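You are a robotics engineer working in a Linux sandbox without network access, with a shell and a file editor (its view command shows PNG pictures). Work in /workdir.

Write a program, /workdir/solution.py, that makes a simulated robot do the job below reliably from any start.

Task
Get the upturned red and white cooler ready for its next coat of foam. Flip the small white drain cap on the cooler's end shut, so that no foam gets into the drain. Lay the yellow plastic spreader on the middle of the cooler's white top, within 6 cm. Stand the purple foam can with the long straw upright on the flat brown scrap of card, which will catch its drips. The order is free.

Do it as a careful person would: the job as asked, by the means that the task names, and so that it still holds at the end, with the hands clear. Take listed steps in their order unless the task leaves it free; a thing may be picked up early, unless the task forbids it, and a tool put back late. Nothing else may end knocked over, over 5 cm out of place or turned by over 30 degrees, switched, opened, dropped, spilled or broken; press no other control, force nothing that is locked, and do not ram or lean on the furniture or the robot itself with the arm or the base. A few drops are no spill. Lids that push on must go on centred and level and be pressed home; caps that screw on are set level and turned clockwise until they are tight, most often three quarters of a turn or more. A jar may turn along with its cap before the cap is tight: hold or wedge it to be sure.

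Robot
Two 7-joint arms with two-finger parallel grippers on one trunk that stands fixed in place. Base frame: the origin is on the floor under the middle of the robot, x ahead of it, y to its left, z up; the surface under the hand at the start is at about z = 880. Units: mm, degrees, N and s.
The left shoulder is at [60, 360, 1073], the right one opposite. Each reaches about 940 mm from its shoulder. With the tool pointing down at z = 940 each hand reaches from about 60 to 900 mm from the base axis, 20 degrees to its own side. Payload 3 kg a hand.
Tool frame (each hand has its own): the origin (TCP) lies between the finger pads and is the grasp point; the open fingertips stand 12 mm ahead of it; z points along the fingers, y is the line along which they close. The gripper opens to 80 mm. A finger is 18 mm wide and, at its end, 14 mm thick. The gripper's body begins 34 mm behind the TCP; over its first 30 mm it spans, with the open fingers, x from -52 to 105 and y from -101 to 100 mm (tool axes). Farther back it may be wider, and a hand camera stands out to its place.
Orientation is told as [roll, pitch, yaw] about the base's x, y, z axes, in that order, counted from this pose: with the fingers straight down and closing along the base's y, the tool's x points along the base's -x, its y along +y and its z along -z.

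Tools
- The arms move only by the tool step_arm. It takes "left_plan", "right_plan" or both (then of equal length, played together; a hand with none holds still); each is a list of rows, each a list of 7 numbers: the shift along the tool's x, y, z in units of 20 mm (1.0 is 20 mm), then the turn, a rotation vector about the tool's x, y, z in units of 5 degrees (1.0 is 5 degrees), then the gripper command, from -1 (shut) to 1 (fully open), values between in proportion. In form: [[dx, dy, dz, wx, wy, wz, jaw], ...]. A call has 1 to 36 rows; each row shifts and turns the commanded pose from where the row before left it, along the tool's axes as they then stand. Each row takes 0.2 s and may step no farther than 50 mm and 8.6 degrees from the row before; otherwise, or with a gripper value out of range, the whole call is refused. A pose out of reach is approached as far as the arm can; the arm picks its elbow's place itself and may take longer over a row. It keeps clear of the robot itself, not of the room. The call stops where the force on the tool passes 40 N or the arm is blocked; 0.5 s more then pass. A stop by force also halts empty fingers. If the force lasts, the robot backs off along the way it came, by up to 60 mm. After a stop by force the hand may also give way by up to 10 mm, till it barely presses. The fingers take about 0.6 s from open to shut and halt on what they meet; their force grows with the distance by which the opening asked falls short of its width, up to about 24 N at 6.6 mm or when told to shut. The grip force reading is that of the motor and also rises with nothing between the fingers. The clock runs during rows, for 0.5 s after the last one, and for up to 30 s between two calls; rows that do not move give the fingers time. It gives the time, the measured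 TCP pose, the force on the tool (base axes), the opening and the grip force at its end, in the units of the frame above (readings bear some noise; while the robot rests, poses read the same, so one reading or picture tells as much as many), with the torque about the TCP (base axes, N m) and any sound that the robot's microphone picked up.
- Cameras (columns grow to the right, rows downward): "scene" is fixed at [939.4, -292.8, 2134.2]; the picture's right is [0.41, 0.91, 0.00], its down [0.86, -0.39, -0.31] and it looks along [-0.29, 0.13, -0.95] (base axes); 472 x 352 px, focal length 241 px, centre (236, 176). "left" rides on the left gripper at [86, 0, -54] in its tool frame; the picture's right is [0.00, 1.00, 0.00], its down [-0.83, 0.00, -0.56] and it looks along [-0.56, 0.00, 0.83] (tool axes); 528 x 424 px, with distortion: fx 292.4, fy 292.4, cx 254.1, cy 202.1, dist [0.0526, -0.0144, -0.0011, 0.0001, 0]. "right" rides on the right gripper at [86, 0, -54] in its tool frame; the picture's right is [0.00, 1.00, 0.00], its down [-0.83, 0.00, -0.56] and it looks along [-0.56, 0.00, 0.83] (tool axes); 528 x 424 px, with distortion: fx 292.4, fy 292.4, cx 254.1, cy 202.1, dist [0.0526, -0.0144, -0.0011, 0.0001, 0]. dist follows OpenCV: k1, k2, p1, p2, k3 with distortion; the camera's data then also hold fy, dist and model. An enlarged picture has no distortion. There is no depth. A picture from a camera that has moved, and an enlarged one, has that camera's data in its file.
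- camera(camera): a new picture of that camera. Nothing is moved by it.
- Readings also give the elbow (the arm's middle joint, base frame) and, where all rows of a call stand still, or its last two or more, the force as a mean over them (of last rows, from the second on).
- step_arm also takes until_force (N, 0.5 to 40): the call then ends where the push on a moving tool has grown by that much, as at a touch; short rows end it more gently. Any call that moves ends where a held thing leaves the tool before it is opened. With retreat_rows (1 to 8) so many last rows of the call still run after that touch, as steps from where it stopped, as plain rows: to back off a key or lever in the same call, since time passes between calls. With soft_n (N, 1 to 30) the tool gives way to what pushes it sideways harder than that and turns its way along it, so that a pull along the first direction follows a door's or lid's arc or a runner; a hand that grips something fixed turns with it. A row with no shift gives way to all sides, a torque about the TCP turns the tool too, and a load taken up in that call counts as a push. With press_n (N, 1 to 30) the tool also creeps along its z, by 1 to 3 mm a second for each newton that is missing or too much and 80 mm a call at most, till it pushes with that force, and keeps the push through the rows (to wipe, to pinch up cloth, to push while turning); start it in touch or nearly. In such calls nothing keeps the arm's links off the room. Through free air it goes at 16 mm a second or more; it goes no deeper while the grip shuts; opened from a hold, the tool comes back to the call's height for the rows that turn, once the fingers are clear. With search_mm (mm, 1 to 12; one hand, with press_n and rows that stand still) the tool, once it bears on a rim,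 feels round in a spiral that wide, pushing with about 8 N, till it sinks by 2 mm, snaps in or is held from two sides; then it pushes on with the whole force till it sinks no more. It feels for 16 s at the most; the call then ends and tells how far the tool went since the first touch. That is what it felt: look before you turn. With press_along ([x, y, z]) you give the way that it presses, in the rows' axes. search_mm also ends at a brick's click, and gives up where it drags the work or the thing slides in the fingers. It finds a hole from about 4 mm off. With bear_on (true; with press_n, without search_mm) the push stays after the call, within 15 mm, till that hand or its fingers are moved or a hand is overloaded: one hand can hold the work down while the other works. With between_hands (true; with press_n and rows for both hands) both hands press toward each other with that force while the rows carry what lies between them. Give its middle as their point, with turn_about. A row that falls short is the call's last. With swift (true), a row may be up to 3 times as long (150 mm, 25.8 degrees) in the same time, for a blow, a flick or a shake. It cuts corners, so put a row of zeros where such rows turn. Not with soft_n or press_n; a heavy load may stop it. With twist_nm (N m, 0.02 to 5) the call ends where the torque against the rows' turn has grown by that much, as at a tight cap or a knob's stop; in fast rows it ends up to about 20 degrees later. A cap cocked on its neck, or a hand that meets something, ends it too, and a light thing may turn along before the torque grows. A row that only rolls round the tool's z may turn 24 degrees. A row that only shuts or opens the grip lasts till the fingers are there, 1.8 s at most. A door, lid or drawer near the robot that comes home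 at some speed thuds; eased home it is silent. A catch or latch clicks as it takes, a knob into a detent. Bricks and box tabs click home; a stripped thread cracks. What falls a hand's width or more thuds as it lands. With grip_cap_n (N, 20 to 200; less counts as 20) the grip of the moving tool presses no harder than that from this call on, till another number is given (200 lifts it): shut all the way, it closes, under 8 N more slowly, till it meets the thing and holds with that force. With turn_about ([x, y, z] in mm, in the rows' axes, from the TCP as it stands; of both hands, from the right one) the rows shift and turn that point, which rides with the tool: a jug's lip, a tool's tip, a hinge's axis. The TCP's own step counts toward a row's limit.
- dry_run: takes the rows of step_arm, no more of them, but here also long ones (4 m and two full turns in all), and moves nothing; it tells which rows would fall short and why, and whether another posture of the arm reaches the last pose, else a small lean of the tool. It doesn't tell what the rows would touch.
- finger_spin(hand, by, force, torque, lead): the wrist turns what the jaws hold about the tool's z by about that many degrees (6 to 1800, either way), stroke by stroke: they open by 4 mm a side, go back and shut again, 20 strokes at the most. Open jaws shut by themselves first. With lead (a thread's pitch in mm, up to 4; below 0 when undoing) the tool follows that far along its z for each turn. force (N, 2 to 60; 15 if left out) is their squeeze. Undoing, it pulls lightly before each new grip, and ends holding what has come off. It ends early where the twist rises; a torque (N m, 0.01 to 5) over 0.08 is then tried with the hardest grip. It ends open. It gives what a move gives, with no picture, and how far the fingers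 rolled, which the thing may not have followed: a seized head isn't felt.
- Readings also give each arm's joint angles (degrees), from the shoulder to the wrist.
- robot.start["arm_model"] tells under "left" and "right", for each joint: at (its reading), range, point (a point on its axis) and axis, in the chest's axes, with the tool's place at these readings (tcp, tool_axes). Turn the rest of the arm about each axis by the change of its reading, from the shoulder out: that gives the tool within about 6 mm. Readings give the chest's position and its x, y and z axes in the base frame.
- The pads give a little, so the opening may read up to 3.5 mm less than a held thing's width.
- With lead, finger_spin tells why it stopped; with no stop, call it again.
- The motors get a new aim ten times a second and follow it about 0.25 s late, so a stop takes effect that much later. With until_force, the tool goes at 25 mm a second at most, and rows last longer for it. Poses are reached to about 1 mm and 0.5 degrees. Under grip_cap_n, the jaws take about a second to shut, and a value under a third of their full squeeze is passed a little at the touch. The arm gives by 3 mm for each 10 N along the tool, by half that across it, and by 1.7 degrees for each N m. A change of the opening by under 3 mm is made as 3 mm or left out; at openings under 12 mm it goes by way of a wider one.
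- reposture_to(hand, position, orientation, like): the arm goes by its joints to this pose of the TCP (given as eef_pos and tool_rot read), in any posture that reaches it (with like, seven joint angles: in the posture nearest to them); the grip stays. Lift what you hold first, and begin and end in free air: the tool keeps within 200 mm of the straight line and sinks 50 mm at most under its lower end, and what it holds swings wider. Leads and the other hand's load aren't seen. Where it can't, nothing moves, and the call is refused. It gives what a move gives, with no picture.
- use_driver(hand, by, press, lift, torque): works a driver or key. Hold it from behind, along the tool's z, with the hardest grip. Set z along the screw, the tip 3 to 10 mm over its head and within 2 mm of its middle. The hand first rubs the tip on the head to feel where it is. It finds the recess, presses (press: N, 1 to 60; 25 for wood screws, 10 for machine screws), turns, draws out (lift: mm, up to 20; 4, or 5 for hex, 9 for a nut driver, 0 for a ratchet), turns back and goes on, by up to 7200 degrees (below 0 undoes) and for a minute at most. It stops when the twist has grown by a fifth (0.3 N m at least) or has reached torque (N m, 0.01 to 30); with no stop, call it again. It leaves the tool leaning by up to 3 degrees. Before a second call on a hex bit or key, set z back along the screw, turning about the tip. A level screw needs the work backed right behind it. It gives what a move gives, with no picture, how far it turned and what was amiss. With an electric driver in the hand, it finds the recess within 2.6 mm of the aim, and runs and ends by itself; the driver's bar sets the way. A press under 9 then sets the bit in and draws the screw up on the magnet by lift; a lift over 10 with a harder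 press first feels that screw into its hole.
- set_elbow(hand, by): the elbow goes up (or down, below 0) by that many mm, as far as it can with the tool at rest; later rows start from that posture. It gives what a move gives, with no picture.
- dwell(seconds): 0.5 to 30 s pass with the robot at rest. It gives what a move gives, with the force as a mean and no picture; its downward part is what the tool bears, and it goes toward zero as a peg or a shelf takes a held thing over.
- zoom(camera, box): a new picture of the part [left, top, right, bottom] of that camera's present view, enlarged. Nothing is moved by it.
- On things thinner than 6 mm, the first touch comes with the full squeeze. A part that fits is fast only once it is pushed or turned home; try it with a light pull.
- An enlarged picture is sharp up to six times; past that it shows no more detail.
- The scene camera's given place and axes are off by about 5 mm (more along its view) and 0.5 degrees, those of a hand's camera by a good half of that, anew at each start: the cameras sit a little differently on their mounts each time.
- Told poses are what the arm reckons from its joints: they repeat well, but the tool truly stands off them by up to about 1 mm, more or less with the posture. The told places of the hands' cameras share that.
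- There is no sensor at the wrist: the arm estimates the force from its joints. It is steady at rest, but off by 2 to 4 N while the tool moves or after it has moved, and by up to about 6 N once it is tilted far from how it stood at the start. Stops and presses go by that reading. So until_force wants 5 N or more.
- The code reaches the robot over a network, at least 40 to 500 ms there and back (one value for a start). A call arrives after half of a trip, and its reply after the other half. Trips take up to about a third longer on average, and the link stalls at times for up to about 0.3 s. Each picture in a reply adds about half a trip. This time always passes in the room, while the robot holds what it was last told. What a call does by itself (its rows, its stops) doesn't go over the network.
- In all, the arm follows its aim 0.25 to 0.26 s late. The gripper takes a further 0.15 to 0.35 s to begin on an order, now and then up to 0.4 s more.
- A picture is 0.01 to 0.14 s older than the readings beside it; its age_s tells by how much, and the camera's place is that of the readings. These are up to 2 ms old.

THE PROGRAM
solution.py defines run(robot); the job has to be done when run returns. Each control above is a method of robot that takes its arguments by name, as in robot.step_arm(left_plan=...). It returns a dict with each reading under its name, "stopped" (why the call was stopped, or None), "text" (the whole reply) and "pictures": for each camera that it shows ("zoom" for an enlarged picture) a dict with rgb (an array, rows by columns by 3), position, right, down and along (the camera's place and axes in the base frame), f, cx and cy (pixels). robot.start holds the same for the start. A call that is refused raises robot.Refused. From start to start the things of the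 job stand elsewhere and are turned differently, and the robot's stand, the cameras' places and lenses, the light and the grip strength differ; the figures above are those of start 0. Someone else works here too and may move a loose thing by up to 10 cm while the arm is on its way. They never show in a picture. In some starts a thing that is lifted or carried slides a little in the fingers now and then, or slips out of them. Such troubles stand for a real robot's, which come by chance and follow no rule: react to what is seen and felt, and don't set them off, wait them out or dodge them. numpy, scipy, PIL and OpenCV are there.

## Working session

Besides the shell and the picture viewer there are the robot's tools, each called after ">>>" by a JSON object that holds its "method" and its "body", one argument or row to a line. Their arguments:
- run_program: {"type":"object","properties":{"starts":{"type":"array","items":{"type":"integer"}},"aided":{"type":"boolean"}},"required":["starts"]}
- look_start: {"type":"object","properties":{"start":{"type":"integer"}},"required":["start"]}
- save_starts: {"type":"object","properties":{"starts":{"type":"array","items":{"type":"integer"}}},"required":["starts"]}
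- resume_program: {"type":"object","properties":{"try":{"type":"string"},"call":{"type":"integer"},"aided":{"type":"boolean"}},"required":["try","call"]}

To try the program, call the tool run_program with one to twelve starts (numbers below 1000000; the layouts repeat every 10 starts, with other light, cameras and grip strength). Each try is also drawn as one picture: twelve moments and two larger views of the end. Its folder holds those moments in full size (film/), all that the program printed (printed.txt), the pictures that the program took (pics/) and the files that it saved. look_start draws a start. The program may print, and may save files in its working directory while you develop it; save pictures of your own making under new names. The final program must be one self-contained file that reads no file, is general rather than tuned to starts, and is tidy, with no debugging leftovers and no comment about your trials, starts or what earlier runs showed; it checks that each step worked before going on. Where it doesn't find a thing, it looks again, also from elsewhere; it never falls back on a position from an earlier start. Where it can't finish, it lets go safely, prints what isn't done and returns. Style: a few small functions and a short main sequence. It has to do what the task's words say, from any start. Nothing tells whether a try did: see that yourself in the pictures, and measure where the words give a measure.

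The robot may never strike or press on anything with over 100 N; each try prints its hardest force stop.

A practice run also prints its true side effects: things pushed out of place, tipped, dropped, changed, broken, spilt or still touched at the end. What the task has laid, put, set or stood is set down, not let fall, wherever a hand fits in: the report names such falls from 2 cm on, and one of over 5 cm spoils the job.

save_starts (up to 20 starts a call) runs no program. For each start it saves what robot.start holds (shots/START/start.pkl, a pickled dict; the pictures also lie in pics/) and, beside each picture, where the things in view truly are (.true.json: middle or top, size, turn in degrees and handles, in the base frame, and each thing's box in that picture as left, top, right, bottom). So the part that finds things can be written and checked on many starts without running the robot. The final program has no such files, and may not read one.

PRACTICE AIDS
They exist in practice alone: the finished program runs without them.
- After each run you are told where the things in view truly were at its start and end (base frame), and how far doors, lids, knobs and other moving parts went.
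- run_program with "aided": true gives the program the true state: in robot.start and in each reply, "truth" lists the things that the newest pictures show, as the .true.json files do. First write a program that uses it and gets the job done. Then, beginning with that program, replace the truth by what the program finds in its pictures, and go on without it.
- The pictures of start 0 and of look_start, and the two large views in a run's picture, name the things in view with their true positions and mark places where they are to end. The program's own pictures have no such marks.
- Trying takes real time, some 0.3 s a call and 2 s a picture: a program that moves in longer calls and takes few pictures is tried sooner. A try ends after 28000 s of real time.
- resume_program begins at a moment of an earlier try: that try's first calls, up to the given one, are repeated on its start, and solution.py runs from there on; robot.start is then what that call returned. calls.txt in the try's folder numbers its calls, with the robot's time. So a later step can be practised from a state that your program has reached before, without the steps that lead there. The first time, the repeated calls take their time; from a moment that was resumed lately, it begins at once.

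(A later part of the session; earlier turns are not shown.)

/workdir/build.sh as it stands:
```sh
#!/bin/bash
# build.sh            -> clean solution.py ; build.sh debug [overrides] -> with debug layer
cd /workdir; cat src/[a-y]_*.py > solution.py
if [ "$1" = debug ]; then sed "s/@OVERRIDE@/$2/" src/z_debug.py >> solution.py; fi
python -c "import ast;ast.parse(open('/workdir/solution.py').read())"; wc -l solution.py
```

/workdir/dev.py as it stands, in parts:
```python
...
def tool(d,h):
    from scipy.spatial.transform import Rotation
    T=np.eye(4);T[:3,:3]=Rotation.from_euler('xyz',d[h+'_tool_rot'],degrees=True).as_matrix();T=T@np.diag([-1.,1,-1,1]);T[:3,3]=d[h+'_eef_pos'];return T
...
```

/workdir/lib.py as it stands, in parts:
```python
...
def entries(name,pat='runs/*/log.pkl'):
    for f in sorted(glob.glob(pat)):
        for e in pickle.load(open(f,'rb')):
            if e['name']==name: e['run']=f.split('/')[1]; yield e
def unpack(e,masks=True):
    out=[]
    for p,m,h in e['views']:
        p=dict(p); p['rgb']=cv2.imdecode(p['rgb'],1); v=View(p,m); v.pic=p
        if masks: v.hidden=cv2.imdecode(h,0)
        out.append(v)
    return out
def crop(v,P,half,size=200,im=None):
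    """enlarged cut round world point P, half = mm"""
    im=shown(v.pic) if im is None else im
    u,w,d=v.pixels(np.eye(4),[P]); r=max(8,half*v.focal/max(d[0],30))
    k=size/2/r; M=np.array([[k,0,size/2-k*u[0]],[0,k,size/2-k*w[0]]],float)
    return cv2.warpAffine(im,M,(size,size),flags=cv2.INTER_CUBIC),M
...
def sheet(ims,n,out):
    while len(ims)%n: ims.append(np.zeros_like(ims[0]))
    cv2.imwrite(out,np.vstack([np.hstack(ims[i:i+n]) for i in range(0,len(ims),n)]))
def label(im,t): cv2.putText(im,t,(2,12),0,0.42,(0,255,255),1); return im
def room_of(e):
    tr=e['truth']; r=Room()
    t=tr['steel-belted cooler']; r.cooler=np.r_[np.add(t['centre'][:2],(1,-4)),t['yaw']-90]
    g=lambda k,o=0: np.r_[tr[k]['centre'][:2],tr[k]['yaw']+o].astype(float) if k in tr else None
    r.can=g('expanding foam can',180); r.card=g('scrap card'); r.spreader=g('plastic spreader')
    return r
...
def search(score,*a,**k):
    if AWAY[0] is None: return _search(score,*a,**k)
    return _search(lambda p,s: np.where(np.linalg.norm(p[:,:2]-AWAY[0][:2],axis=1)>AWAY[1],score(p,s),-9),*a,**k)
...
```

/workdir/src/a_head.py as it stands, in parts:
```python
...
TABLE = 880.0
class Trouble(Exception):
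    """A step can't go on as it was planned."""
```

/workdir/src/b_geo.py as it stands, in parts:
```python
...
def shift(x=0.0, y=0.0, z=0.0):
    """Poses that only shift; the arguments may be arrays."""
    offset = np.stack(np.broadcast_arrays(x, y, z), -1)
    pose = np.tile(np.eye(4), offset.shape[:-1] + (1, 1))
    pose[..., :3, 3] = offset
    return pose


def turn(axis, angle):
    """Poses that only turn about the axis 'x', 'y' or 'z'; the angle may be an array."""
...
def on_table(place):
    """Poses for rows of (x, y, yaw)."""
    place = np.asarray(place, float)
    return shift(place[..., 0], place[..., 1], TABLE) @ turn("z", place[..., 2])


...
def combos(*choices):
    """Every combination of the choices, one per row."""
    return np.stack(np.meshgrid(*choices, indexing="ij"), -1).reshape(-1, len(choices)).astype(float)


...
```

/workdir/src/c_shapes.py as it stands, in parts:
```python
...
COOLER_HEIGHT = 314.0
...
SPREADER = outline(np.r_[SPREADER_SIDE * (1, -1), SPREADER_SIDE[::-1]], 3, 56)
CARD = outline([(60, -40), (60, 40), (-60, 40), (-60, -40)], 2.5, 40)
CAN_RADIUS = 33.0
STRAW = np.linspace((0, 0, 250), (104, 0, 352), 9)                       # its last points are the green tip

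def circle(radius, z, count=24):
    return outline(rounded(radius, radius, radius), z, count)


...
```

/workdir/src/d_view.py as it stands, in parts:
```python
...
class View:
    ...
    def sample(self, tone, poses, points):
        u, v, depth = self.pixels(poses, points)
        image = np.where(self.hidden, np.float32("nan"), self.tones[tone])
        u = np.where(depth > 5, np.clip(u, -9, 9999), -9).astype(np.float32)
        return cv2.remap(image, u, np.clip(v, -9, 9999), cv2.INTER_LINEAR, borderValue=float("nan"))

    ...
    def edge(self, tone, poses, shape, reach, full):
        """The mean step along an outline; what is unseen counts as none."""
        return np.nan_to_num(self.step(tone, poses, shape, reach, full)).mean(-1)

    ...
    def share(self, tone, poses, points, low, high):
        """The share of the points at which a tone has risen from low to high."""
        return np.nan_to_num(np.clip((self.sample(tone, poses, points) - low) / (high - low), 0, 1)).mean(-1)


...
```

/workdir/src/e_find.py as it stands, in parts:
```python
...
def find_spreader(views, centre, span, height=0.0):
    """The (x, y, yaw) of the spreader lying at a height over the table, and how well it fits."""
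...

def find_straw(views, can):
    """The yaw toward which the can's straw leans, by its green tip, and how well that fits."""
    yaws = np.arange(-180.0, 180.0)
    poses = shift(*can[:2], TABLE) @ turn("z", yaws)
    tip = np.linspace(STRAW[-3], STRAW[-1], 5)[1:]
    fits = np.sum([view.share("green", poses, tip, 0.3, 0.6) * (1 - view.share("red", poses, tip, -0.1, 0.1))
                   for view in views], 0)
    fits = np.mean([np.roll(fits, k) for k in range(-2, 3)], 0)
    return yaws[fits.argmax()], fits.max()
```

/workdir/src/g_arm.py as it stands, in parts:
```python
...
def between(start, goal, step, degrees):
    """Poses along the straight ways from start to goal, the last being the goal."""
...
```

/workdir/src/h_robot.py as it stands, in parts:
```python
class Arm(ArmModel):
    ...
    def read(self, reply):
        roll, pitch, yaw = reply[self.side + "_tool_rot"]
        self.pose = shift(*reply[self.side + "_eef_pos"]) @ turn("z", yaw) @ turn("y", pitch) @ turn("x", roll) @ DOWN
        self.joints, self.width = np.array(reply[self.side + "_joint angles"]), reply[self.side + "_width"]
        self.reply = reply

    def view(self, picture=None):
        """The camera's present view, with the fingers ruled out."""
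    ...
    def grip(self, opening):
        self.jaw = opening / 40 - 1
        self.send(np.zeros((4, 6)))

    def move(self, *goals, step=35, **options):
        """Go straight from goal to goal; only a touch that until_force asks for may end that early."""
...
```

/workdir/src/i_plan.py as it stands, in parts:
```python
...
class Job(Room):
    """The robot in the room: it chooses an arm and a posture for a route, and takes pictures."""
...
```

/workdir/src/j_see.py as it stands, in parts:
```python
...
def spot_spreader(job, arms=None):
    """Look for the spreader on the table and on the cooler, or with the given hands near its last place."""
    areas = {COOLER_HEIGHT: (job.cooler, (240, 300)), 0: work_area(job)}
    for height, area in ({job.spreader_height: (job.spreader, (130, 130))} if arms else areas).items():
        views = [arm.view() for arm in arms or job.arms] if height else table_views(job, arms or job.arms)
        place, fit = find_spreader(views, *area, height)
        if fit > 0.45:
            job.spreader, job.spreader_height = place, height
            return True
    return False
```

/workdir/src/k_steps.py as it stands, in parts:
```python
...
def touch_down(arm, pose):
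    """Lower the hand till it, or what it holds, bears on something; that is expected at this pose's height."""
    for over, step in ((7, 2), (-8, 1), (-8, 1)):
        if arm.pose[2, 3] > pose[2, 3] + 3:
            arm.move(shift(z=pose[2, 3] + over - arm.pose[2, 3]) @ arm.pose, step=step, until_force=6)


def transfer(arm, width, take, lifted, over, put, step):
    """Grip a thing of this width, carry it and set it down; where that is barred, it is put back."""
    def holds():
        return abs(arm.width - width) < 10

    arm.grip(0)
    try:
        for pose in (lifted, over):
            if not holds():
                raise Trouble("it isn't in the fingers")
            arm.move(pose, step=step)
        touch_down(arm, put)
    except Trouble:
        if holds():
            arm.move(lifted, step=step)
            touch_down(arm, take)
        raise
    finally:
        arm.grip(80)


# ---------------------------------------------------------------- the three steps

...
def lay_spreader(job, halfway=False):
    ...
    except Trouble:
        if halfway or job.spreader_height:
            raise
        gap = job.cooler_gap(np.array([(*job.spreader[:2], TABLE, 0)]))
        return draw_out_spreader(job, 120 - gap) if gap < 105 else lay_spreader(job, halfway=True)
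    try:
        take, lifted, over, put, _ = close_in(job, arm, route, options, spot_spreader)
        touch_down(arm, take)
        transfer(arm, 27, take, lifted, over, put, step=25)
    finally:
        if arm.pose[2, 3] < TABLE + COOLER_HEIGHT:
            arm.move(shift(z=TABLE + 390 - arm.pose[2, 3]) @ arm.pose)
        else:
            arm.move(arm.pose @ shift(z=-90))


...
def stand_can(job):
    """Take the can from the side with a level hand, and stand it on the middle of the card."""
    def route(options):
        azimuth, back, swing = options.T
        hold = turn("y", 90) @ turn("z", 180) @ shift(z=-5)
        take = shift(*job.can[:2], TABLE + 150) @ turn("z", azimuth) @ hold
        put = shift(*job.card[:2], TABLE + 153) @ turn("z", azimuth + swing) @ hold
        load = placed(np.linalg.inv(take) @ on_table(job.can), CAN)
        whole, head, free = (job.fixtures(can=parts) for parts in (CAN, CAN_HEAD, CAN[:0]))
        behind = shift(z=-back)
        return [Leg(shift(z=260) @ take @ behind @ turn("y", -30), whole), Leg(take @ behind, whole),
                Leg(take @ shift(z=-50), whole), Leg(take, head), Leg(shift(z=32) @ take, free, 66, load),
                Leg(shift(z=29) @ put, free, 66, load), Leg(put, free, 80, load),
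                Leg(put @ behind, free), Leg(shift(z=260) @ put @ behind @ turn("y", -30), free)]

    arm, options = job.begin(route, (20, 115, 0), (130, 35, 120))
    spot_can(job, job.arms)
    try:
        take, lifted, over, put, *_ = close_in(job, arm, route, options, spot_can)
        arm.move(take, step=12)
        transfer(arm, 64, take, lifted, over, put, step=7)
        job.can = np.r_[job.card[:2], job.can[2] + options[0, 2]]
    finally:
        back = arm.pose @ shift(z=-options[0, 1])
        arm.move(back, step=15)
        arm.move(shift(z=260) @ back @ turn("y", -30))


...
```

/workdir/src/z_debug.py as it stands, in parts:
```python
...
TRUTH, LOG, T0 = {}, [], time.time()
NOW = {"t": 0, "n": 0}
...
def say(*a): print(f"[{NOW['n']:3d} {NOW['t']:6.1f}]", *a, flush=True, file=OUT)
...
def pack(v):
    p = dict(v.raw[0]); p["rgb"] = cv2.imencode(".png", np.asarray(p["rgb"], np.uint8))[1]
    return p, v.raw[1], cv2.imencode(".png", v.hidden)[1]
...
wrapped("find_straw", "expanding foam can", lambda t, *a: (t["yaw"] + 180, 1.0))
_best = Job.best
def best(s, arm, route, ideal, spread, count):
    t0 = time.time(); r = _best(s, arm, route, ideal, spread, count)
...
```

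```bash
cd /workdir; python3 - <<'E'
p='src/c_shapes.py'
s=open(p).read()
s=s.replace('''CAN_RADIUS = 33.0
''','''CAN_RADIUS, CAN_GRIP_HEIGHT = 33.0, 150.0
''')
open(p,'w').write(s)

p='src/e_find.py'
s=open(p).read()
s=s.replace('''def find_straw(views, can):''','''def find_can_slide(view, tool):
    """How far the can has slid down in the fingers, by its steel rim and the purple under it."""
    rim, arc = circle(34.5, 189.5, 40), circle(CAN_RADIUS, 186, 40)[0]
    arc = arc[arc[:, 0] > 20]
    slide, y, z = combos(np.arange(-6, 40), (-2, 0, 2), (2, 3.5, 5, 6.5, 8)).T
    poses = tool @ shift(-CAN_GRIP_HEIGHT - slide, y, z) @ turn("y", 90)
    fits = view.edge("red", poses, (arc, np.array((0, 0, 1))), 1.5, 0.25) - view.edge("red", poses, rim, 1.5, 0.2)
    return slide[fits.argmax()]


def find_straw(views, can):''')
open(p,'w').write(s)

p='src/k_steps.py'
s=open(p).read()
old=s[s.index('def transfer('):s.index('# ---------------------------------------------------------------- the three steps')]
new='''def carry_spreader(arm, goal):
    arm.move(goal, step=25)


def carry_can(arm, goal):
    """Carry the can in short moves; wherever it has slid down in the fingers, set it down and take it anew."""
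    for pose in between(arm.pose, goal, 40, 12):
        low = shift(z=TABLE + CAN_GRIP_HEIGHT - pose[2, 3]) @ pose
        for _ in range(6):
            arm.move(pose, step=7)
            if find_can_slide(arm.view(), arm.pose) < 10:
                break
            touch_down(arm, low)
            arm.grip(80)
            arm.move(low, step=7)
            arm.grip(0)
        else:
            raise Trouble("it keeps sliding in the fingers")


def transfer(arm, width, carry_to, take, lifted, over, put):
    """Grip a thing of this width, carry it and set it down; where that is barred, it is put back."""
    def holds():
        return abs(arm.width - width) < 10

    arm.grip(0)
    try:
        for pose in (lifted, over):
            if not holds():
                raise Trouble("it isn't in the fingers")
            carry_to(arm, pose)
        touch_down(arm, put)
    except Trouble:
        if holds():
            carry_to(arm, lifted)
            touch_down(arm, take)
        raise
    finally:
        arm.grip(80)


'''
s=s.replace(old,new)
s=s.replace("transfer(arm, 27, take, lifted, over, put, step=25)","transfer(arm, 27, carry_spreader, take, lifted, over, put)")
s=s.replace("transfer(arm, 64, take, lifted, over, put, step=7)","transfer(arm, 64, carry_can, take, lifted, over, put)")
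s=s.replace("shift(*job.can[:2], TABLE + 150)","shift(*job.can[:2], TABLE + CAN_GRIP_HEIGHT)")
s=s.replace("shift(*job.card[:2], TABLE + 153)","shift(*job.card[:2], TABLE + CAN_GRIP_HEIGHT + 3)")
open(p,'w').write(s)

p='src/z_debug.py'
s=open(p).read()
s=s.replace('''_best = Job.best
''','''_slide = find_can_slide
def find_can_slide(view, tool):
    out, t = _slide(view, tool), TRUTH.get("expanding foam can")
    true = t and tool[2, 3] - TABLE - 150 - (t["centre"][2] - 987)
    LOG.append(dict(name="find_can_slide", views=[pack(view)], args=(tool,), out=out, truth=dict(TRUTH), n=NOW["n"]))
    say("SLIDE", out, "true", true and round(true, 1))
    return out
_best = Job.best
''')
open(p,'w').write(s)
E
./build.sh
cat > t36.py <<'E'
from lib import *
ims=[]
for e in entries("find_spreader","runs/018_start306/log.pkl"):
    if e['n']>95 and e['args'][-1]>0:
        for v in unpack(e):
            im=cv2.resize(np.asarray(v.pic['rgb'],np.uint8)[...,::-1].copy(),(330,265)); 
            p,f=find_spreader([v],(656,-67),(10,10),COOLER_HEIGHT)
            ims.append(label(im,f"{e['n']} {f:.2f}"))
sheet(ims,4,"view/a.png")
E
OMP_NUM_THREADS=1 python t36.py
```

```text
1006 solution.py
```

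View /workdir/view/a.png

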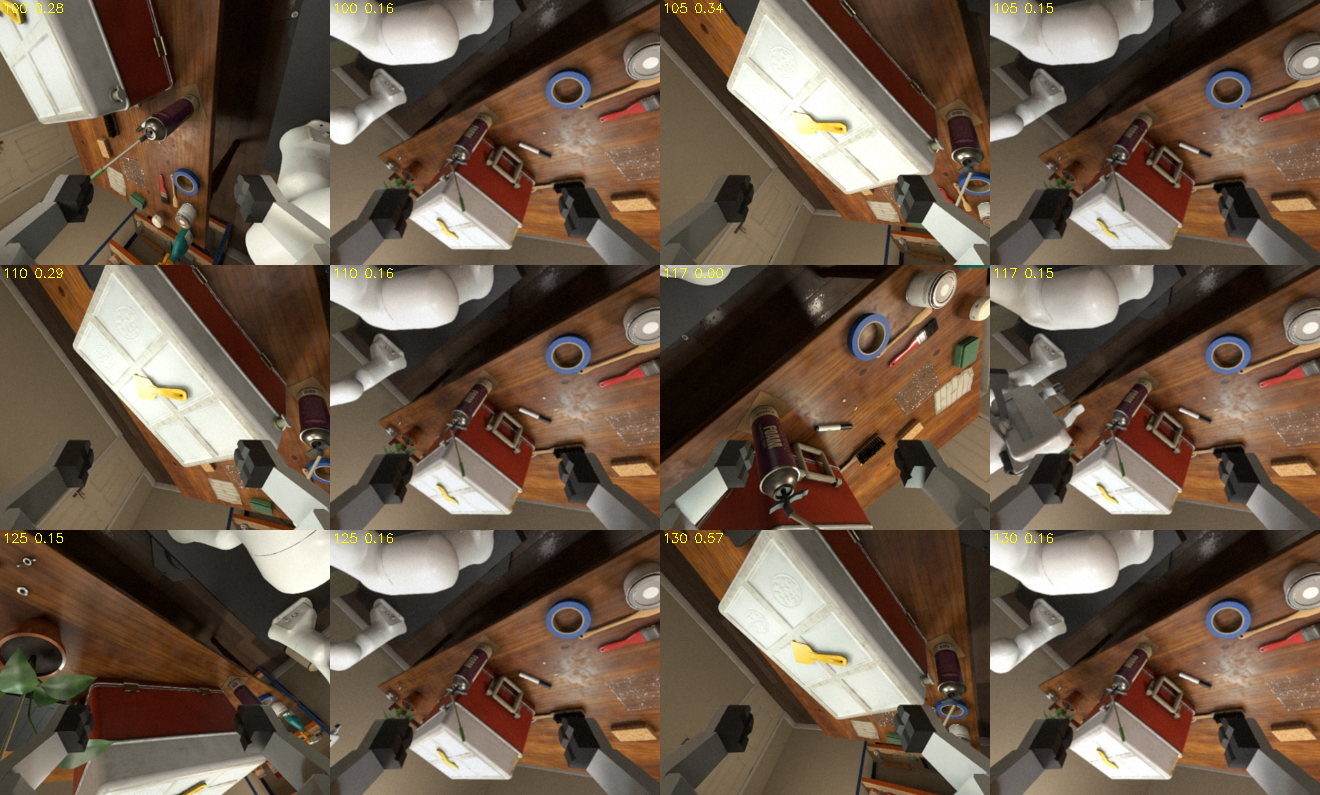

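```bash
cd /workdir; cat > t37.py <<'E'
from lib import *
from multiprocessing import Pool
def finder(full,lo,hi):
    def f(views, centre, span, height=0.0):
        body = np.array([(-60, 8, 6), (-40, 0, 6), (-15, 0, 6), (10, 0, 4), (40, 22, 2), (40, -22, 2), (65, 25, 2), (65, -25, 2)])
        def score(place, scale):
            poses = shift(z=height) @ on_table(place)
            return np.max([view.edge("green", poses, SPREADER, max(1.5, 10 * scale), full)
                           * (1 - view.share("green", poses, body, hi, lo))
                           * (1 - view.share("red", poses, body, 0.0, -0.1)) for view in views], 0)
        return search(score, (*centre[:2], 0), (*span, 180), (14, 14, 15), rounds=11)
    return f
FS=[finder(.4,.1,.4),finder(.2,.05,.2),finder(.15,.03,.15)]
E=[e for e in entries("find_spreader") if len(e['args'])>2 and e['args'][-1]>0 and e['args'][1][0]>200 and 'plastic spreader' in e['truth']]
def job(i):
    e=E[i]; V=unpack(e); t=e['truth']['plastic spreader']; top=t['centre'][2]>1150
    out=[f(V,*e['args']) for f in FS]
    return e['run'],e['n'],top,[(round(float(o[1]),2),int(np.linalg.norm(o[0][:2]-t['centre'][:2]))) for o in out]
import os
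with Pool(os.cpu_count()) as p: R=p.map(job,range(len(E)))
print(len(R),os.cpu_count())
for k in range(3):
    print(k,"false, not on top",sorted([r[3][k][0] for r in R if not r[2]])[::-1][:10])
    print(k,"false, on top",sorted([r[3][k][0] for r in R if r[2] and r[3][k][1]>20])[::-1][:10])
    print(k,"true",sorted([r[3][k][0] for r in R if r[2] and r[3][k][1]<=20]))
for r in R:
    if '306' in r[0]: print(r)
E
OMP_NUM_THREADS=1 timeout 550 python t37.py
```

```text
124 2
0 false, not on top [0.16, 0.16, 0.15, 0.14, 0.12, 0.11, 0.1, 0.1, 0.1, 0.09]
0 false, on top [0.13, 0.07, 0.07, 0.06, 0.05, 0.05]
0 true [0.06, 0.07, 0.07, 0.08, 0.09, 0.1, 0.12, 0.13, 0.16, 0.16, 0.16, 0.18, 0.18, 0.2, 0.2, 0.21, 0.29, 0.34, 0.34, 0.35, 0.38, 0.42, 0.44, 0.48, 0.55, 0.55, 0.57, 0.59, 0.62, 0.64, 0.66, 0.69, 0.69, 0.7, 0.72, 0.75, 0.77, 0.78, 0.79, 0.84, 0.94, 0.97, 0.99, 1.0, 1.0, 1.0, 1.0, 1.0, 1.0, 1.0, 1.0, 1.0, 1.0, 1.0, 1.0, 1.0, 1.0, 1.0, 1.0, 1.0, 1.0, 1.0, 1.0, 1.0, 1.0, 1.0, 1.0, 1.0, 1.0]
1 false, not on top [0.27, 0.21, 0.21, 0.21, 0.21, 0.21, 0.2, 0.19, 0.19, 0.18]
1 false, on top [0.28, 0.16]
1 true [0.11, 0.12, 0.16, 0.17, 0.17, 0.19, 0.2, 0.21, 0.22, 0.23, 0.24, 0.27, 0.31, 0.31, 0.31, 0.31, 0.32, 0.36, 0.39, 0.41, 0.41, 0.42, 0.58, 0.58, 0.71, 0.76, 0.82, 0.83, 0.85, 0.86, 0.88, 0.91, 0.95, 0.96, 0.96, 0.97, 0.97, 0.97, 0.97, 0.98, 0.99, 0.99, 1.0, 1.0, 1.0, 1.0, 1.0, 1.0, 1.0, 1.0, 1.0, 1.0, 1.0, 1.0, 1.0, 1.0, 1.0, 1.0, 1.0, 1.0, 1.0, 1.0, 1.0, 1.0, 1.0, 1.0, 1.0, 1.0, 1.0, 1.0, 1.0, 1.0, 1.0]
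2 false, not on top [0.3, 0.28, 0.27, 0.27, 0.26, 0.25, 0.25, 0.25, 0.24, 0.23]
2 false, on top [0.37, 0.22]
2 true [0.16, 0.16, 0.21, 0.22, 0.23, 0.25, 0.26, 0.28, 0.3, 0.3, 0.33, 0.36, 0.41, 0.42, 0.42, 0.42, 0.43, 0.48, 0.48, 0.52, 0.55, 0.55, 0.56, 0.64, 0.79, 0.82, 0.9, 0.93, 0.93, 0.94, 0.94, 0.97, 0.99, 0.99, 0.99, 0.99, 1.0, 1.0, 1.0, 1.0, 1.0, 1.0, 1.0, 1.0, 1.0, 1.0, 1.0, 1.0, 1.0, 1.0, 1.0, 1.0, 1.0, 1.0, 1.0, 1.0, 1.0, 1.0, 1.0, 1.0, 1.0, 1.0, 1.0, 1.0, 1.0, 1.0, 1.0, 1.0, 1.0, 1.0, 1.0, 1.0, 1.0]
('018_start306', 25, False, [(0.08, 307), (0.13, 300), (0.16, 349)])
('018_start306', 31, False, [(0.05, 118), (0.09, 128), (0.15, 128)])
('018_start306', 43, False, [(0.15, 157), (0.17, 150), (0.2, 158)])
('018_start306', 63, True, [(0.94, 2), (1.0, 1), (1.0, 2)])
('018_start306', 100, True, [(0.16, 14), (0.31, 13), (0.42, 14)])
('018_start306', 105, True, [(0.34, 1), (0.31, 13), (0.42, 12)])
('018_start306', 110, True, [(0.29, 2), (0.31, 14), (0.42, 14)])
('018_start306', 117, True, [(0.16, 14), (0.31, 13), (0.41, 14)])
('018_start306', 125, True, [(0.16, 14), (0.32, 11), (0.43, 12)])
('018_start306', 130, True, [(0.57, 1), (0.86, 2), (0.93, 2)])
```

```bash
cd /workdir; cat > t38.py <<'E'
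from lib import *
np.set_printoptions(precision=2)
body = np.array([(-60, 8, 6), (-40, 0, 6), (-15, 0, 6), (10, 0, 4), (40, 22, 2), (40, -22, 2), (65, 25, 2), (65, -25, 2)])
ims=[]
for e in entries("find_spreader","runs/018_start306/log.pkl"):
    if e['n'] in (105,110,130) and e['args'][-1]>0:
        v=unpack(e)[0]; P=(shift(z=314)@on_table(e['out'][0]))[None]
        print(e['n'],e['out'])
        for t in ("green","red","yellow","light"): print(t,v.sample(t,P,body)[0])
        print([v.edge("green",P,SPREADER,1.5,f) for f in (.4,.2,.1)],[v.edge("yellow",P,SPREADER,1.5,f) for f in (.4,.2,.1)])
        im,M=crop(v,P[0,:3,3],110,400); ims.append(im)
sheet(ims,3,"view/a.png")
E
OMP_NUM_THREADS=1 python t38.py
```

```text
105 (array([654.1 , -66.84, -23.33]), np.float32(0.33637732))
green [0.99 0.76 0.91 0.55 0.44 0.14 0.34 0.1 ]
red [ 0.19  0.21  0.12  0.01 -0.   -0.    0.   -0.  ]
yellow [1.18 0.97 1.03 0.56 0.44 0.14 0.34 0.1 ]
light [5.31 5.32 5.45 5.56 5.56 5.56 5.56 5.56]
[array([0.46], dtype=float32), array([0.68], dtype=float32), array([0.79], dtype=float32)] [array([0.5], dtype=float32), array([0.67], dtype=float32), array([0.77], dtype=float32)]
110 (array([654.26, -65.64, -23.08]), np.float32(0.28832567))
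green [1.01 0.73 0.8  0.39 0.32 0.12 0.29 0.17]
red [ 0.22  0.21  0.16  0.02  0.   -0.   -0.    0.  ]
yellow [1.22 0.94 0.96 0.4  0.32 0.12 0.29 0.17]
light [5.24 5.26 5.4  5.54 5.56 5.56 5.56 5.56]
[array([0.41], dtype=float32), array([0.59], dtype=float32), array([0.75], dtype=float32)] [array([0.45], dtype=float32), array([0.59], dtype=float32), array([0.72], dtype=float32)]
130 (array([654.19, -66.74, -24.24]), np.float32(0.56669694))
green [0.9  0.79 1.02 0.8  0.71 0.46 0.59 0.37]
red [0.2  0.23 0.19 0.13 0.11 0.08 0.09 0.04]
yellow [1.1  1.02 1.22 0.93 0.83 0.54 0.69 0.41]
light [5.2  5.17 5.31 5.38 5.42 5.46 5.45 5.51]
[array([0.57], dtype=float32), array([0.85], dtype=float32), array([0.98], dtype=float32)] [array([0.65], dtype=float32), array([0.9], dtype=float32), array([0.99], dtype=float32)]
```

View /workdir/view/a.png

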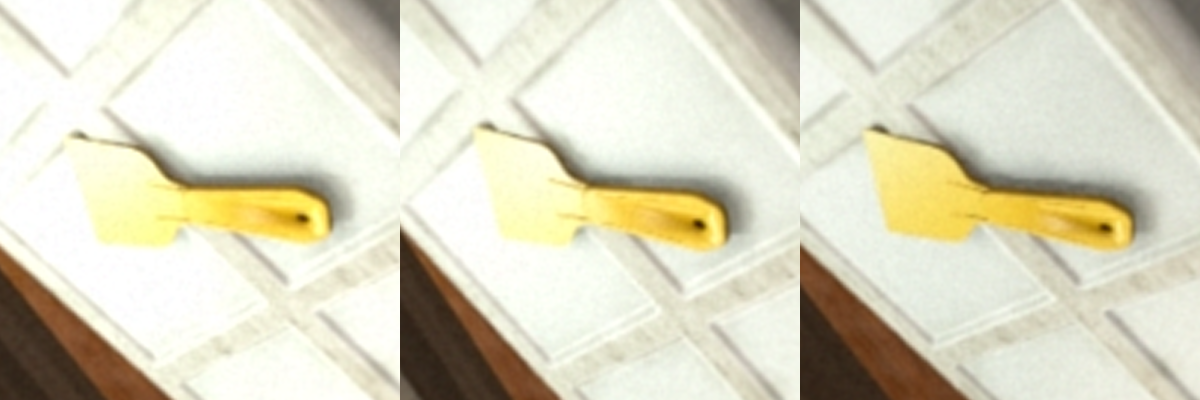

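```bash
cd /workdir; python3 - <<'E'
p='src/j_see.py'
s=open(p).read()
s=s.replace('''    """Look for the spreader on the table and on the cooler, or with the given hands near its last place."""''','''    """Look for the spreader on the table and on the cooler, or with the given hands near its last place.

    On the white top a weaker fit will do: glare pales it there, and nothing else there is yellow.
    """''')
s=s.replace("        if fit > 0.45:\n            job.spreader,","        if fit > (0.3 if height else 0.45):\n            job.spreader,")
open(p,'w').write(s)
E
grep -n "0.3 if height" src/j_see.py; ./build.sh debug ""
```

```text
89:        if fit > (0.3 if height else 0.45):
1098 solution.py
```

>>> {"method": "run_program", "body": {
  "starts": [302,303,306,100,317,311],
  "aided": true
}}

```text
start 302: the program ran to its end; ended at 184 s after 100 calls; force stops 0; side effects: none; picture: runs/024_start302/film.png
truly, at the start (base frame, mm): drain cap middle [612.0, 34.0, 1132.0], turned to 132.0 degrees (shut 0.0, open 140.0); plastic spreader middle [610.0, -262.0, 884.0], turned 158.0 degrees; steel-belted cooler middle [869.0, -165.0, 1052.0], turned 106.0 degrees; expanding foam can middle [576.0, 295.0, 987.0], turned 160.0 degrees; scrap card middle [609.0, 161.0, 881.0], turned -81.0 degrees; straw tip middle [661.0, 264.0, 1218.0], slid to 0.0 (shut 0.0, open 8.0); foam trigger middle [593.0, 289.0, 1133.0], slid to -0.0 (shut 0.0, open 4.0)
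truly, at the end (base frame, mm): drain cap middle [627.0, 15.0, 1130.0], turned to -0.0 degrees (shut 0.0, open 140.0); plastic spreader middle [859.0, -164.0, 1198.0], turned -169.0 degrees; steel-belted cooler middle [869.0, -164.0, 1052.0], turned 106.0 degrees; expanding foam can middle [609.0, 160.0, 989.0], turned 146.0 degrees; scrap card middle [609.0, 161.0, 881.0], turned -81.0 degrees; cleaner spray bottle trigger middle [610.0, 741.0, 1060.0], turned to -0.0 degrees (shut 0.0, open 20.0); lid middle [590.0, 620.0, 953.0], turned 90.0 degrees; straw tip middle [683.0, 109.0, 1221.0], slid to 0.0 (shut 0.0, open 8.0); cleaner spray bottle middle [600.0, 770.0, 992.0], turned 110.0 degrees
truly, parts that move: drain cap turns from 0 (shut) to 140 (open) degrees: 132 at the start, -0 to 132 on the way, -0 at the end; straw tip slides from 0 (shut) to 8 (open) mm: 0 at the start, 0 to 0 on the way, 0 at the end; foam trigger slides from 0 (shut) to 4 (open) mm: -0 at the start, -0 to -0 on the way, -0 at the end; cleaner spray bottle trigger turns from 0 (shut) to 20 (open) degrees: -0 at the start, -0 to -0 on the way, -0 at the end; drain end carrying handle turns from 0 (shut) to 168 (open) degrees: -0 at the start, -0 to -0 on the way, -0 at the end; cooler lid turns from 0 (shut) to 100 (open) degrees: -0 at the start, -0 to -0 on the way, -0 at the end
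All done.

start 303: the program ran to its end; ended at 215 s after 113 calls; force stops 0; side effects: none; picture: runs/024_start303/film.png
truly, at the start (base frame, mm): drain cap middle [512.0, 234.0, 1132.0], turned to 132.0 degrees (shut 0.0, open 140.0); plastic spreader middle [474.0, -145.0, 884.0], turned -46.0 degrees; steel-belted cooler middle [769.0, 35.0, 1052.0], turned 106.0 degrees; expanding foam can middle [451.0, 404.0, 987.0], turned 73.0 degrees; scrap card middle [491.0, 221.0, 881.0], turned -67.0 degrees; straw tip middle [425.0, 317.0, 1218.0], slid to 0.0 (shut 0.0, open 8.0); foam trigger middle [446.0, 387.0, 1133.0], slid to -0.0 (shut 0.0, open 4.0)
truly, at the end (base frame, mm): drain cap middle [526.0, 214.0, 1130.0], turned to -0.0 degrees (shut 0.0, open 140.0); plastic spreader middle [740.0, 33.0, 1198.0], turned 18.0 degrees; steel-belted cooler middle [769.0, 36.0, 1052.0], turned 106.0 degrees; expanding foam can middle [492.0, 222.0, 989.0], turned 69.0 degrees; scrap card middle [491.0, 221.0, 881.0], turned -67.0 degrees; straw tip middle [459.0, 137.0, 1221.0], slid to 0.0 (shut 0.0, open 8.0); foam trigger middle [485.0, 205.0, 1135.0], slid to -0.0 (shut 0.0, open 4.0)
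truly, parts that move: drain cap turns from 0 (shut) to 140 (open) degrees: 132 at the start, -0 to 132 on the way, -0 at the end; straw tip slides from 0 (shut) to 8 (open) mm: 0 at the start, 0 to 0 on the way, 0 at the end; foam trigger slides from 0 (shut) to 4 (open) mm: -0 at the start, -0 to -0 on the way, -0 at the end; drain end carrying handle turns from 0 (shut) to 168 (open) degrees: -0 at the start, -0 to -0 on the way, -0 at the end; cooler lid turns from 0 (shut) to 100 (open) degrees: -0 at the start, -0 to -0 on the way, -0 at the end
Trying to stand the can on the card: neither arm has room for it
All done.

start 306: the program ran to its end; ended at 210 s after 126 calls; force stops 0; side effects: none; picture: runs/024_start306/film.png
truly, at the start (base frame, mm): drain cap middle [412.0, 134.0, 1132.0], turned to 132.0 degrees (shut 0.0, open 140.0); plastic spreader middle [378.0, -237.0, 884.0], turned -37.0 degrees; steel-belted cooler middle [669.0, -65.0, 1052.0], turned 106.0 degrees; expanding foam can middle [388.0, 377.0, 987.0], turned -113.0 degrees; scrap card middle [384.0, 217.0, 881.0], turned 110.0 degrees; straw tip middle [424.0, 460.0, 1218.0], slid to 0.0 (shut 0.0, open 8.0); foam trigger middle [395.0, 394.0, 1133.0], slid to -0.0 (shut 0.0, open 4.0)
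truly, at the end (base frame, mm): drain cap middle [426.0, 114.0, 1130.0], turned to -0.0 degrees (shut 0.0, open 140.0); plastic spreader middle [659.0, -69.0, 1198.0], turned 156.0 degrees; steel-belted cooler middle [669.0, -64.0, 1052.0], turned 106.0 degrees; expanding foam can middle [388.0, 217.0, 989.0], turned -138.0 degrees; scrap card middle [384.0, 217.0, 881.0], turned 110.0 degrees; straw tip middle [455.0, 277.0, 1221.0], slid to 0.0 (shut 0.0, open 8.0); lid middle [390.0, 720.0, 953.0], turned 90.0 degrees
truly, parts that move: drain cap turns from 0 (shut) to 140 (open) degrees: 132 at the start, -0 to 132 on the way, -0 at the end; straw tip slides from 0 (shut) to 8 (open) mm: 0 at the start, 0 to 0 on the way, 0 at the end; foam trigger slides from 0 (shut) to 4 (open) mm: -0 at the start, -0 to -0 on the way, -0 at the end; cleaner spray bottle trigger turns from 0 (shut) to 20 (open) degrees: -0 at the start, -0 to -0 on the way, -0 at the end; drain end carrying handle turns from 0 (shut) to 168 (open) degrees: -0 at the start, -0 to -0 on the way, -0 at the end; cooler lid turns from 0 (shut) to 100 (open) degrees: -0 at the start, -0 to -0 on the way, -0 at the end
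Trying to lay the spreader on the cooler: the right arm didn't get there (stopped in row 4 (right hand): the held thing left the tool; the commanded pose is now the measured one)
Trying to lay the spreader on the cooler: the right arm didn't get there (stopped in row 7 (right hand): the held thing left the tool; the commanded pose is now the measured one)
All done.

start 100: the program ran to its end; ended at 172 s after 101 calls; force stops 0; side effects: none; picture: runs/024_start100/film.png
truly, at the start (base frame, mm): drain cap middle [562.0, 84.0, 1132.0], turned to 132.0 degrees (shut 0.0, open 140.0); plastic spreader middle [521.0, -327.0, 884.0], turned 120.0 degrees; steel-belted cooler middle [819.0, -115.0, 1052.0], turned 106.0 degrees; expanding foam can middle [629.0, 290.0, 987.0], turned 8.0 degrees; scrap card middle [530.0, 237.0, 881.0], turned -81.0 degrees; straw tip middle [539.0, 278.0, 1218.0], slid to 0.0 (shut 0.0, open 8.0); foam trigger middle [611.0, 288.0, 1133.0], slid to -0.0 (shut 0.0, open 4.0)
truly, at the end (base frame, mm): drain cap middle [576.0, 64.0, 1130.0], turned to -0.0 degrees (shut 0.0, open 140.0); plastic spreader middle [813.0, -120.0, 1198.0], turned 180.0 degrees; steel-belted cooler middle [819.0, -114.0, 1052.0], turned 106.0 degrees; expanding foam can middle [529.0, 238.0, 989.0], turned -14.0 degrees; scrap card middle [530.0, 237.0, 881.0], turned -81.0 degrees; straw tip middle [441.0, 260.0, 1221.0], slid to 0.0 (shut 0.0, open 8.0); lid middle [540.0, 670.0, 953.0], turned 90.0 degrees
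truly, parts that move: drain cap turns from 0 (shut) to 140 (open) degrees: 132 at the start, -0 to 132 on the way, -0 at the end; straw tip slides from 0 (shut) to 8 (open) mm: 0 at the start, 0 to 0 on the way, 0 at the end; foam trigger slides from 0 (shut) to 4 (open) mm: -0 at the start, -0 to -0 on the way, -0 at the end; cleaner spray bottle trigger turns from 0 (shut) to 20 (open) degrees: -0 at the start, -0 to -0 on the way, -0 at the end; drain end carrying handle turns from 0 (shut) to 168 (open) degrees: -0 at the start, -0 to -0 on the way, -0 at the end; cooler lid turns from 0 (shut) to 100 (open) degrees: -0 at the start, -0 to -0 on the way, -0 at the end; plain end carrying handle turns from 0 (shut) to 168 (open) degrees: -0 at the start, -0 to -0 on the way, -0 at the end; tool case lid turns from 0 (shut) to 105 (open) degrees: -0 at the start, -0 to -0 on the way, -0 at the end
All done.

start 317: the program ran to its end; ended at 178 s after 99 calls; force stops 0; side effects: none; picture: runs/024_start317/film.png
truly, at the start (base frame, mm): drain cap middle [462.0, 185.0, 1132.0], turned to 132.0 degrees (shut 0.0, open 140.0); plastic spreader middle [421.0, -152.0, 884.0], turned 68.0 degrees; steel-belted cooler middle [719.0, -14.0, 1052.0], turned 106.0 degrees; expanding foam can middle [447.0, 487.0, 987.0], turned 174.0 degrees; scrap card middle [413.0, 277.0, 881.0], turned -1.0 degrees; straw tip middle [537.0, 478.0, 1218.0], slid to 0.0 (shut 0.0, open 8.0); foam trigger middle [465.0, 485.0, 1133.0], slid to -0.0 (shut 0.0, open 4.0)
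truly, at the end (base frame, mm): drain cap middle [476.0, 165.0, 1130.0], turned to -0.0 degrees (shut 0.0, open 140.0); plastic spreader middle [705.0, -16.0, 1198.0], turned 174.0 degrees; steel-belted cooler middle [719.0, -14.0, 1052.0], turned 106.0 degrees; expanding foam can middle [408.0, 276.0, 989.0], turned 158.0 degrees; scrap card middle [413.0, 277.0, 881.0], turned -1.0 degrees; foam trigger middle [425.0, 270.0, 1135.0], slid to -0.0 (shut 0.0, open 4.0)
truly, parts that move: drain cap turns from 0 (shut) to 140 (open) degrees: 132 at the start, -0 to 132 on the way, -0 at the end; straw tip slides from 0 (shut) to 8 (open) mm: 0 at the start, 0 to 0 on the way, 0 at the end; foam trigger slides from 0 (shut) to 4 (open) mm: -0 at the start, -0 to -0 on the way, -0 at the end; cleaner spray bottle trigger turns from 0 (shut) to 20 (open) degrees: -0 at the start, -0 to -0 on the way, -0 at the end; drain end carrying handle turns from 0 (shut) to 168 (open) degrees: -0 at the start, -0 to -0 on the way, -0 at the end; cooler lid turns from 0 (shut) to 100 (open) degrees: -0 at the start, -0 to -0 on the way, -0 at the end
All done.

start 311: the program ran to its end; ended at 266 s after 111 calls; force stops 0; side effects: none; picture: runs/024_start311/film.png
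truly, at the start (base frame, mm): drain cap middle [462.0, 84.0, 1132.0], turned to 132.0 degrees (shut 0.0, open 140.0); plastic spreader middle [431.0, -86.0, 884.0], turned 96.0 degrees; steel-belted cooler middle [719.0, -115.0, 1052.0], turned 106.0 degrees; expanding foam can middle [415.0, 300.0, 987.0], turned -91.0 degrees; scrap card middle [516.0, 319.0, 881.0], turned 89.0 degrees; straw tip middle [417.0, 390.0, 1218.0], slid to 0.0 (shut 0.0, open 8.0); foam trigger middle [415.0, 318.0, 1133.0], slid to -0.0 (shut 0.0, open 4.0)
truly, at the end (base frame, mm): drain cap middle [476.0, 65.0, 1130.0], turned to -0.0 degrees (shut 0.0, open 140.0); plastic spreader middle [709.0, -115.0, 1198.0], turned 56.0 degrees; steel-belted cooler middle [719.0, -114.0, 1052.0], turned 106.0 degrees; expanding foam can middle [516.0, 318.0, 989.0], turned -94.0 degrees; scrap card middle [516.0, 319.0, 881.0], turned 89.0 degrees; straw tip middle [523.0, 408.0, 1221.0], slid to 0.0 (shut 0.0, open 8.0); foam trigger middle [518.0, 336.0, 1135.0], slid to -0.0 (shut 0.0, open 4.0); lid middle [440.0, 670.0, 953.0], turned 90.0 degrees
truly, parts that move: drain cap turns from 0 (shut) to 140 (open) degrees: 132 at the start, -0 to 132 on the way, -0 at the end; straw tip slides from 0 (shut) to 8 (open) mm: 0 at the start, 0 to 0 on the way, 0 at the end; foam trigger slides from 0 (shut) to 4 (open) mm: -0 at the start, -0 to -0 on the way, -0 at the end; cleaner spray bottle trigger turns from 0 (shut) to 20 (open) degrees: -0 at the start, -0 to -0 on the way, -0 at the end; drain end carrying handle turns from 0 (shut) to 168 (open) degrees: -0 at the start, -0 to -0 on the way, -0 at the end; cooler lid turns from 0 (shut) to 100 (open) degrees: -0 at the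 start, -0 to -0 on the way, -0 at the end
All done.
```

```bash
cd /workdir; for d in runs/024_*; do echo -n "$d: "; grep SLIDE $d/log.txt | awk '{printf "%s/%s  ", $(NF-2), $NF}'; echo; done; grep -E "plan stand_can|find_can |find_card|find_cooler|TROUBLE" runs/024_start303/log.txt | cut -c1-170; echo; grep -E "plan|TROUBLE" runs/024_start311/log.txt | cut -c1-150
```

```text
runs/024_start100: -2.0/0.3  -2.0/0.8  -3.0/-0.2  -2.0/-0.2  
runs/024_start302: -1.0/-0.8  -1.0/-0.7  -1.0/0.1  -2.0/0.0  -2.0/-0.5  
runs/024_start303: -2.0/0.9  -1.0/0.5  -1.0/0.5  -2.0/0.7  2.0/3.2  2.0/3.2  
runs/024_start306: -3.0/0.2  -2.0/0.0  -2.0/0.2  -2.0/0.5  -3.0/-0.3  -3.0/0.4  
runs/024_start311: -2.0/0.3  -1.0/-0.2  0.0/0.3  -1.0/0.1  
runs/024_start317: 0.0/1.0  0.0/0.0  0.0/0.5  0.0/0.3  0.0/0.1  -2.0/0.8  0.0/0.2  
[  0    0.0] find_cooler 3 [769.2  34.1  15.9] fit 0.16 err [-0.8  3.1 -0.1] 0.6s
[  0    0.0] find_cooler 2 [770.9  35.   16. ] fit 0.19 err [ 0.9  4.  -0. ] 0.1s
[  5    8.5] find_can 2 [451.9 404.6] fit 0.70 err [0.9 0.6] 0.4s
[ 61  126.2] find_can 2 [452.6 403. ] fit 0.66 err [ 1.6 -1. ] 0.4s
[ 63  126.2] find_card 2 [496.8 217.8 -67.6] fit 0.51 err [ 5.8 -3.2 -0.6] 1.4s
[ 63  126.2] plan stand_can right NONE room None 2.1s
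[ 63  126.2] plan stand_can right NONE room None 2.8s
[ 65  140.1] plan stand_can left NONE room None 2.6s
[ 65  140.1] plan stand_can left NONE room None 3.5s
[ 65  140.1] plan stand_can right NONE room None 3.3s
[ 65  140.1] TROUBLE neither arm has room for it
[ 69  155.4] find_can 2 [451.1 404.3] fit 0.65 err [0.1 0.3] 0.3s
[ 71  155.4] find_card 2 [492.5 221.  -68. ] fit 0.57 err [ 1.5  0.  -1. ] 1.1s
[ 71  155.4] plan stand_can right [[ 32.7 116.9  -1.8]] [  48.5   16.1   28.3   85.6  -65.1   46.  -106.5] room [2.9] 2.2s
[ 75  164.8] find_can 2 [451.7 404.2] fit 0.58 err [0.7 0.2] 0.2s
[ 78  168.8] find_can 1 [448.9 403.4] fit 0.58 err [-2.1 -0.6] 0.1s
[ 81  171.1] find_can 1 [451.1 403.4] fit 0.61 err [ 0.1 -0.6] 0.1s
[104  205.9] find_can 2 [492.2 221.3] fit 0.65 err [ 0.2 -0.7] 0.3s
[106  205.9] find_card 2 [492.1 220.1 -67.1] fit 0.30 err [ 1.1 -0.9 -0.1] 1.0s
[106  205.9] find_card 2 [492.1 220.1 -67.1] fit 0.30 err [ 1.1 -0.9 -0.1] 0.1s

[  0    0.0] plan Job.park left [[-64.1  43.6 653.7 -23.9]] [ 47.  -50.3 -48.6  86.  -21.8 132.6 -48.7] room [30.] 1.0s
[  2    5.5] plan Job.look_at right [[ 32.9  43.5 488.4   7.5]] [55.   7.2 23.6 71.7 -8.7 89.8 50.1] room [30.] 1.3s
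[  5    8.3] plan Job.look_at right [[ 12.3  31.4 190.8 -37.7]] [ 36.1  -2.9  27.  106.3 -35.5  76.9  32.3] room [30.] 1.9s
[  7   13.4] plan Job.look_at right [[ 19.4  81.7 202.  -97.9]] [ 45.8  17.4  21.5  75.1 -39.1 104.8 -52.2] room [30.] 1.1s
[ 10   19.3] plan shut_cap right [[52.2  2.2]] [-15.  -45.5  67.6 133.9  21.4  22.9  27.1] room [23.2] 2.1s
[ 19   55.1] plan Job.look_at right [[ 14.6  28.1 191.   33.1]] [  2.2 -31.4  42.1 134.4  35.   36.4  32.8] room [30.] 1.2s
[ 21   57.9] plan Job.look_at right [[ 15.5  81.6 206.3  61.2]] [ 44.7   2.7 -11.6  93.8  31.8  84.   73.1] room [30.] 1.1s
[ 28   63.4] plan Job.look_at right [[ 33.5  50.9 471.6  79.3]] [-64.1 -50.7   9.  139.   38.4 125.6 -13.7] room [29.4] 1.0s
[ 35   75.9] plan lay_spreader right NONE room None 3.9s
[ 35   75.9] plan lay_spreader right NONE room None 8.2s
[ 35   75.9] plan Job.park right [[ 62.7  42.8 660.    7.4]] [ 11.  -39.  -38.8  96.4 -11.  118.2 -82.5] room [30.] 1.2s
[ 37   95.1] plan lay_spreader left NONE room None 4.8s
[ 37   95.1] plan lay_spreader left NONE room None 5.8s
[ 37   95.1] plan lay_spreader right NONE room None 19.8s
[ 37   95.1] TROUBLE neither arm has room for it
[ 37   95.1] plan draw_out_spreader right [[-18.1   6.1  -9.6]] [-37.6 -42.8  47.4 112.   33.1  89.5 -16.1] room [30.] 3.3s
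[ 50  149.3] plan lay_spreader right [[-4.   4.3 -9.7 -0.1 56.6 11.5]] [ -8.3 -32.3  30.1 116.3  25.   90.2 -77.6] room [23.] 5.5s
[ 67  195.2] plan Job.look_at right [[ 36.7  46.4 479.6 -51.3]] [ 36.3  15.7  66.1  69.9 -47.2 114.9   9.4] room [30.] 0.9s
[ 72  200.0] plan stand_can right [[ 25.4 104.   -2.8]] [ 31.1  -0.7  43.4 103.9 -61.   48.  -99.2] room [19.9] 1.7s
[ 98  248.7] plan Job.look_at right [[ 35.6  46.  487.6 -87.4]] [-24.3 -26.6  89.2  87.3 -24.4  80.7 -39.5] room [30.] 1.1s
[108  253.5] plan Job.look_at right [[ 28.5  45.6 481.3 -14.1]] [-39.5  -9.7  48.6  61.1   3.6 112.3 -28.3] room [30.] 1.3s
```

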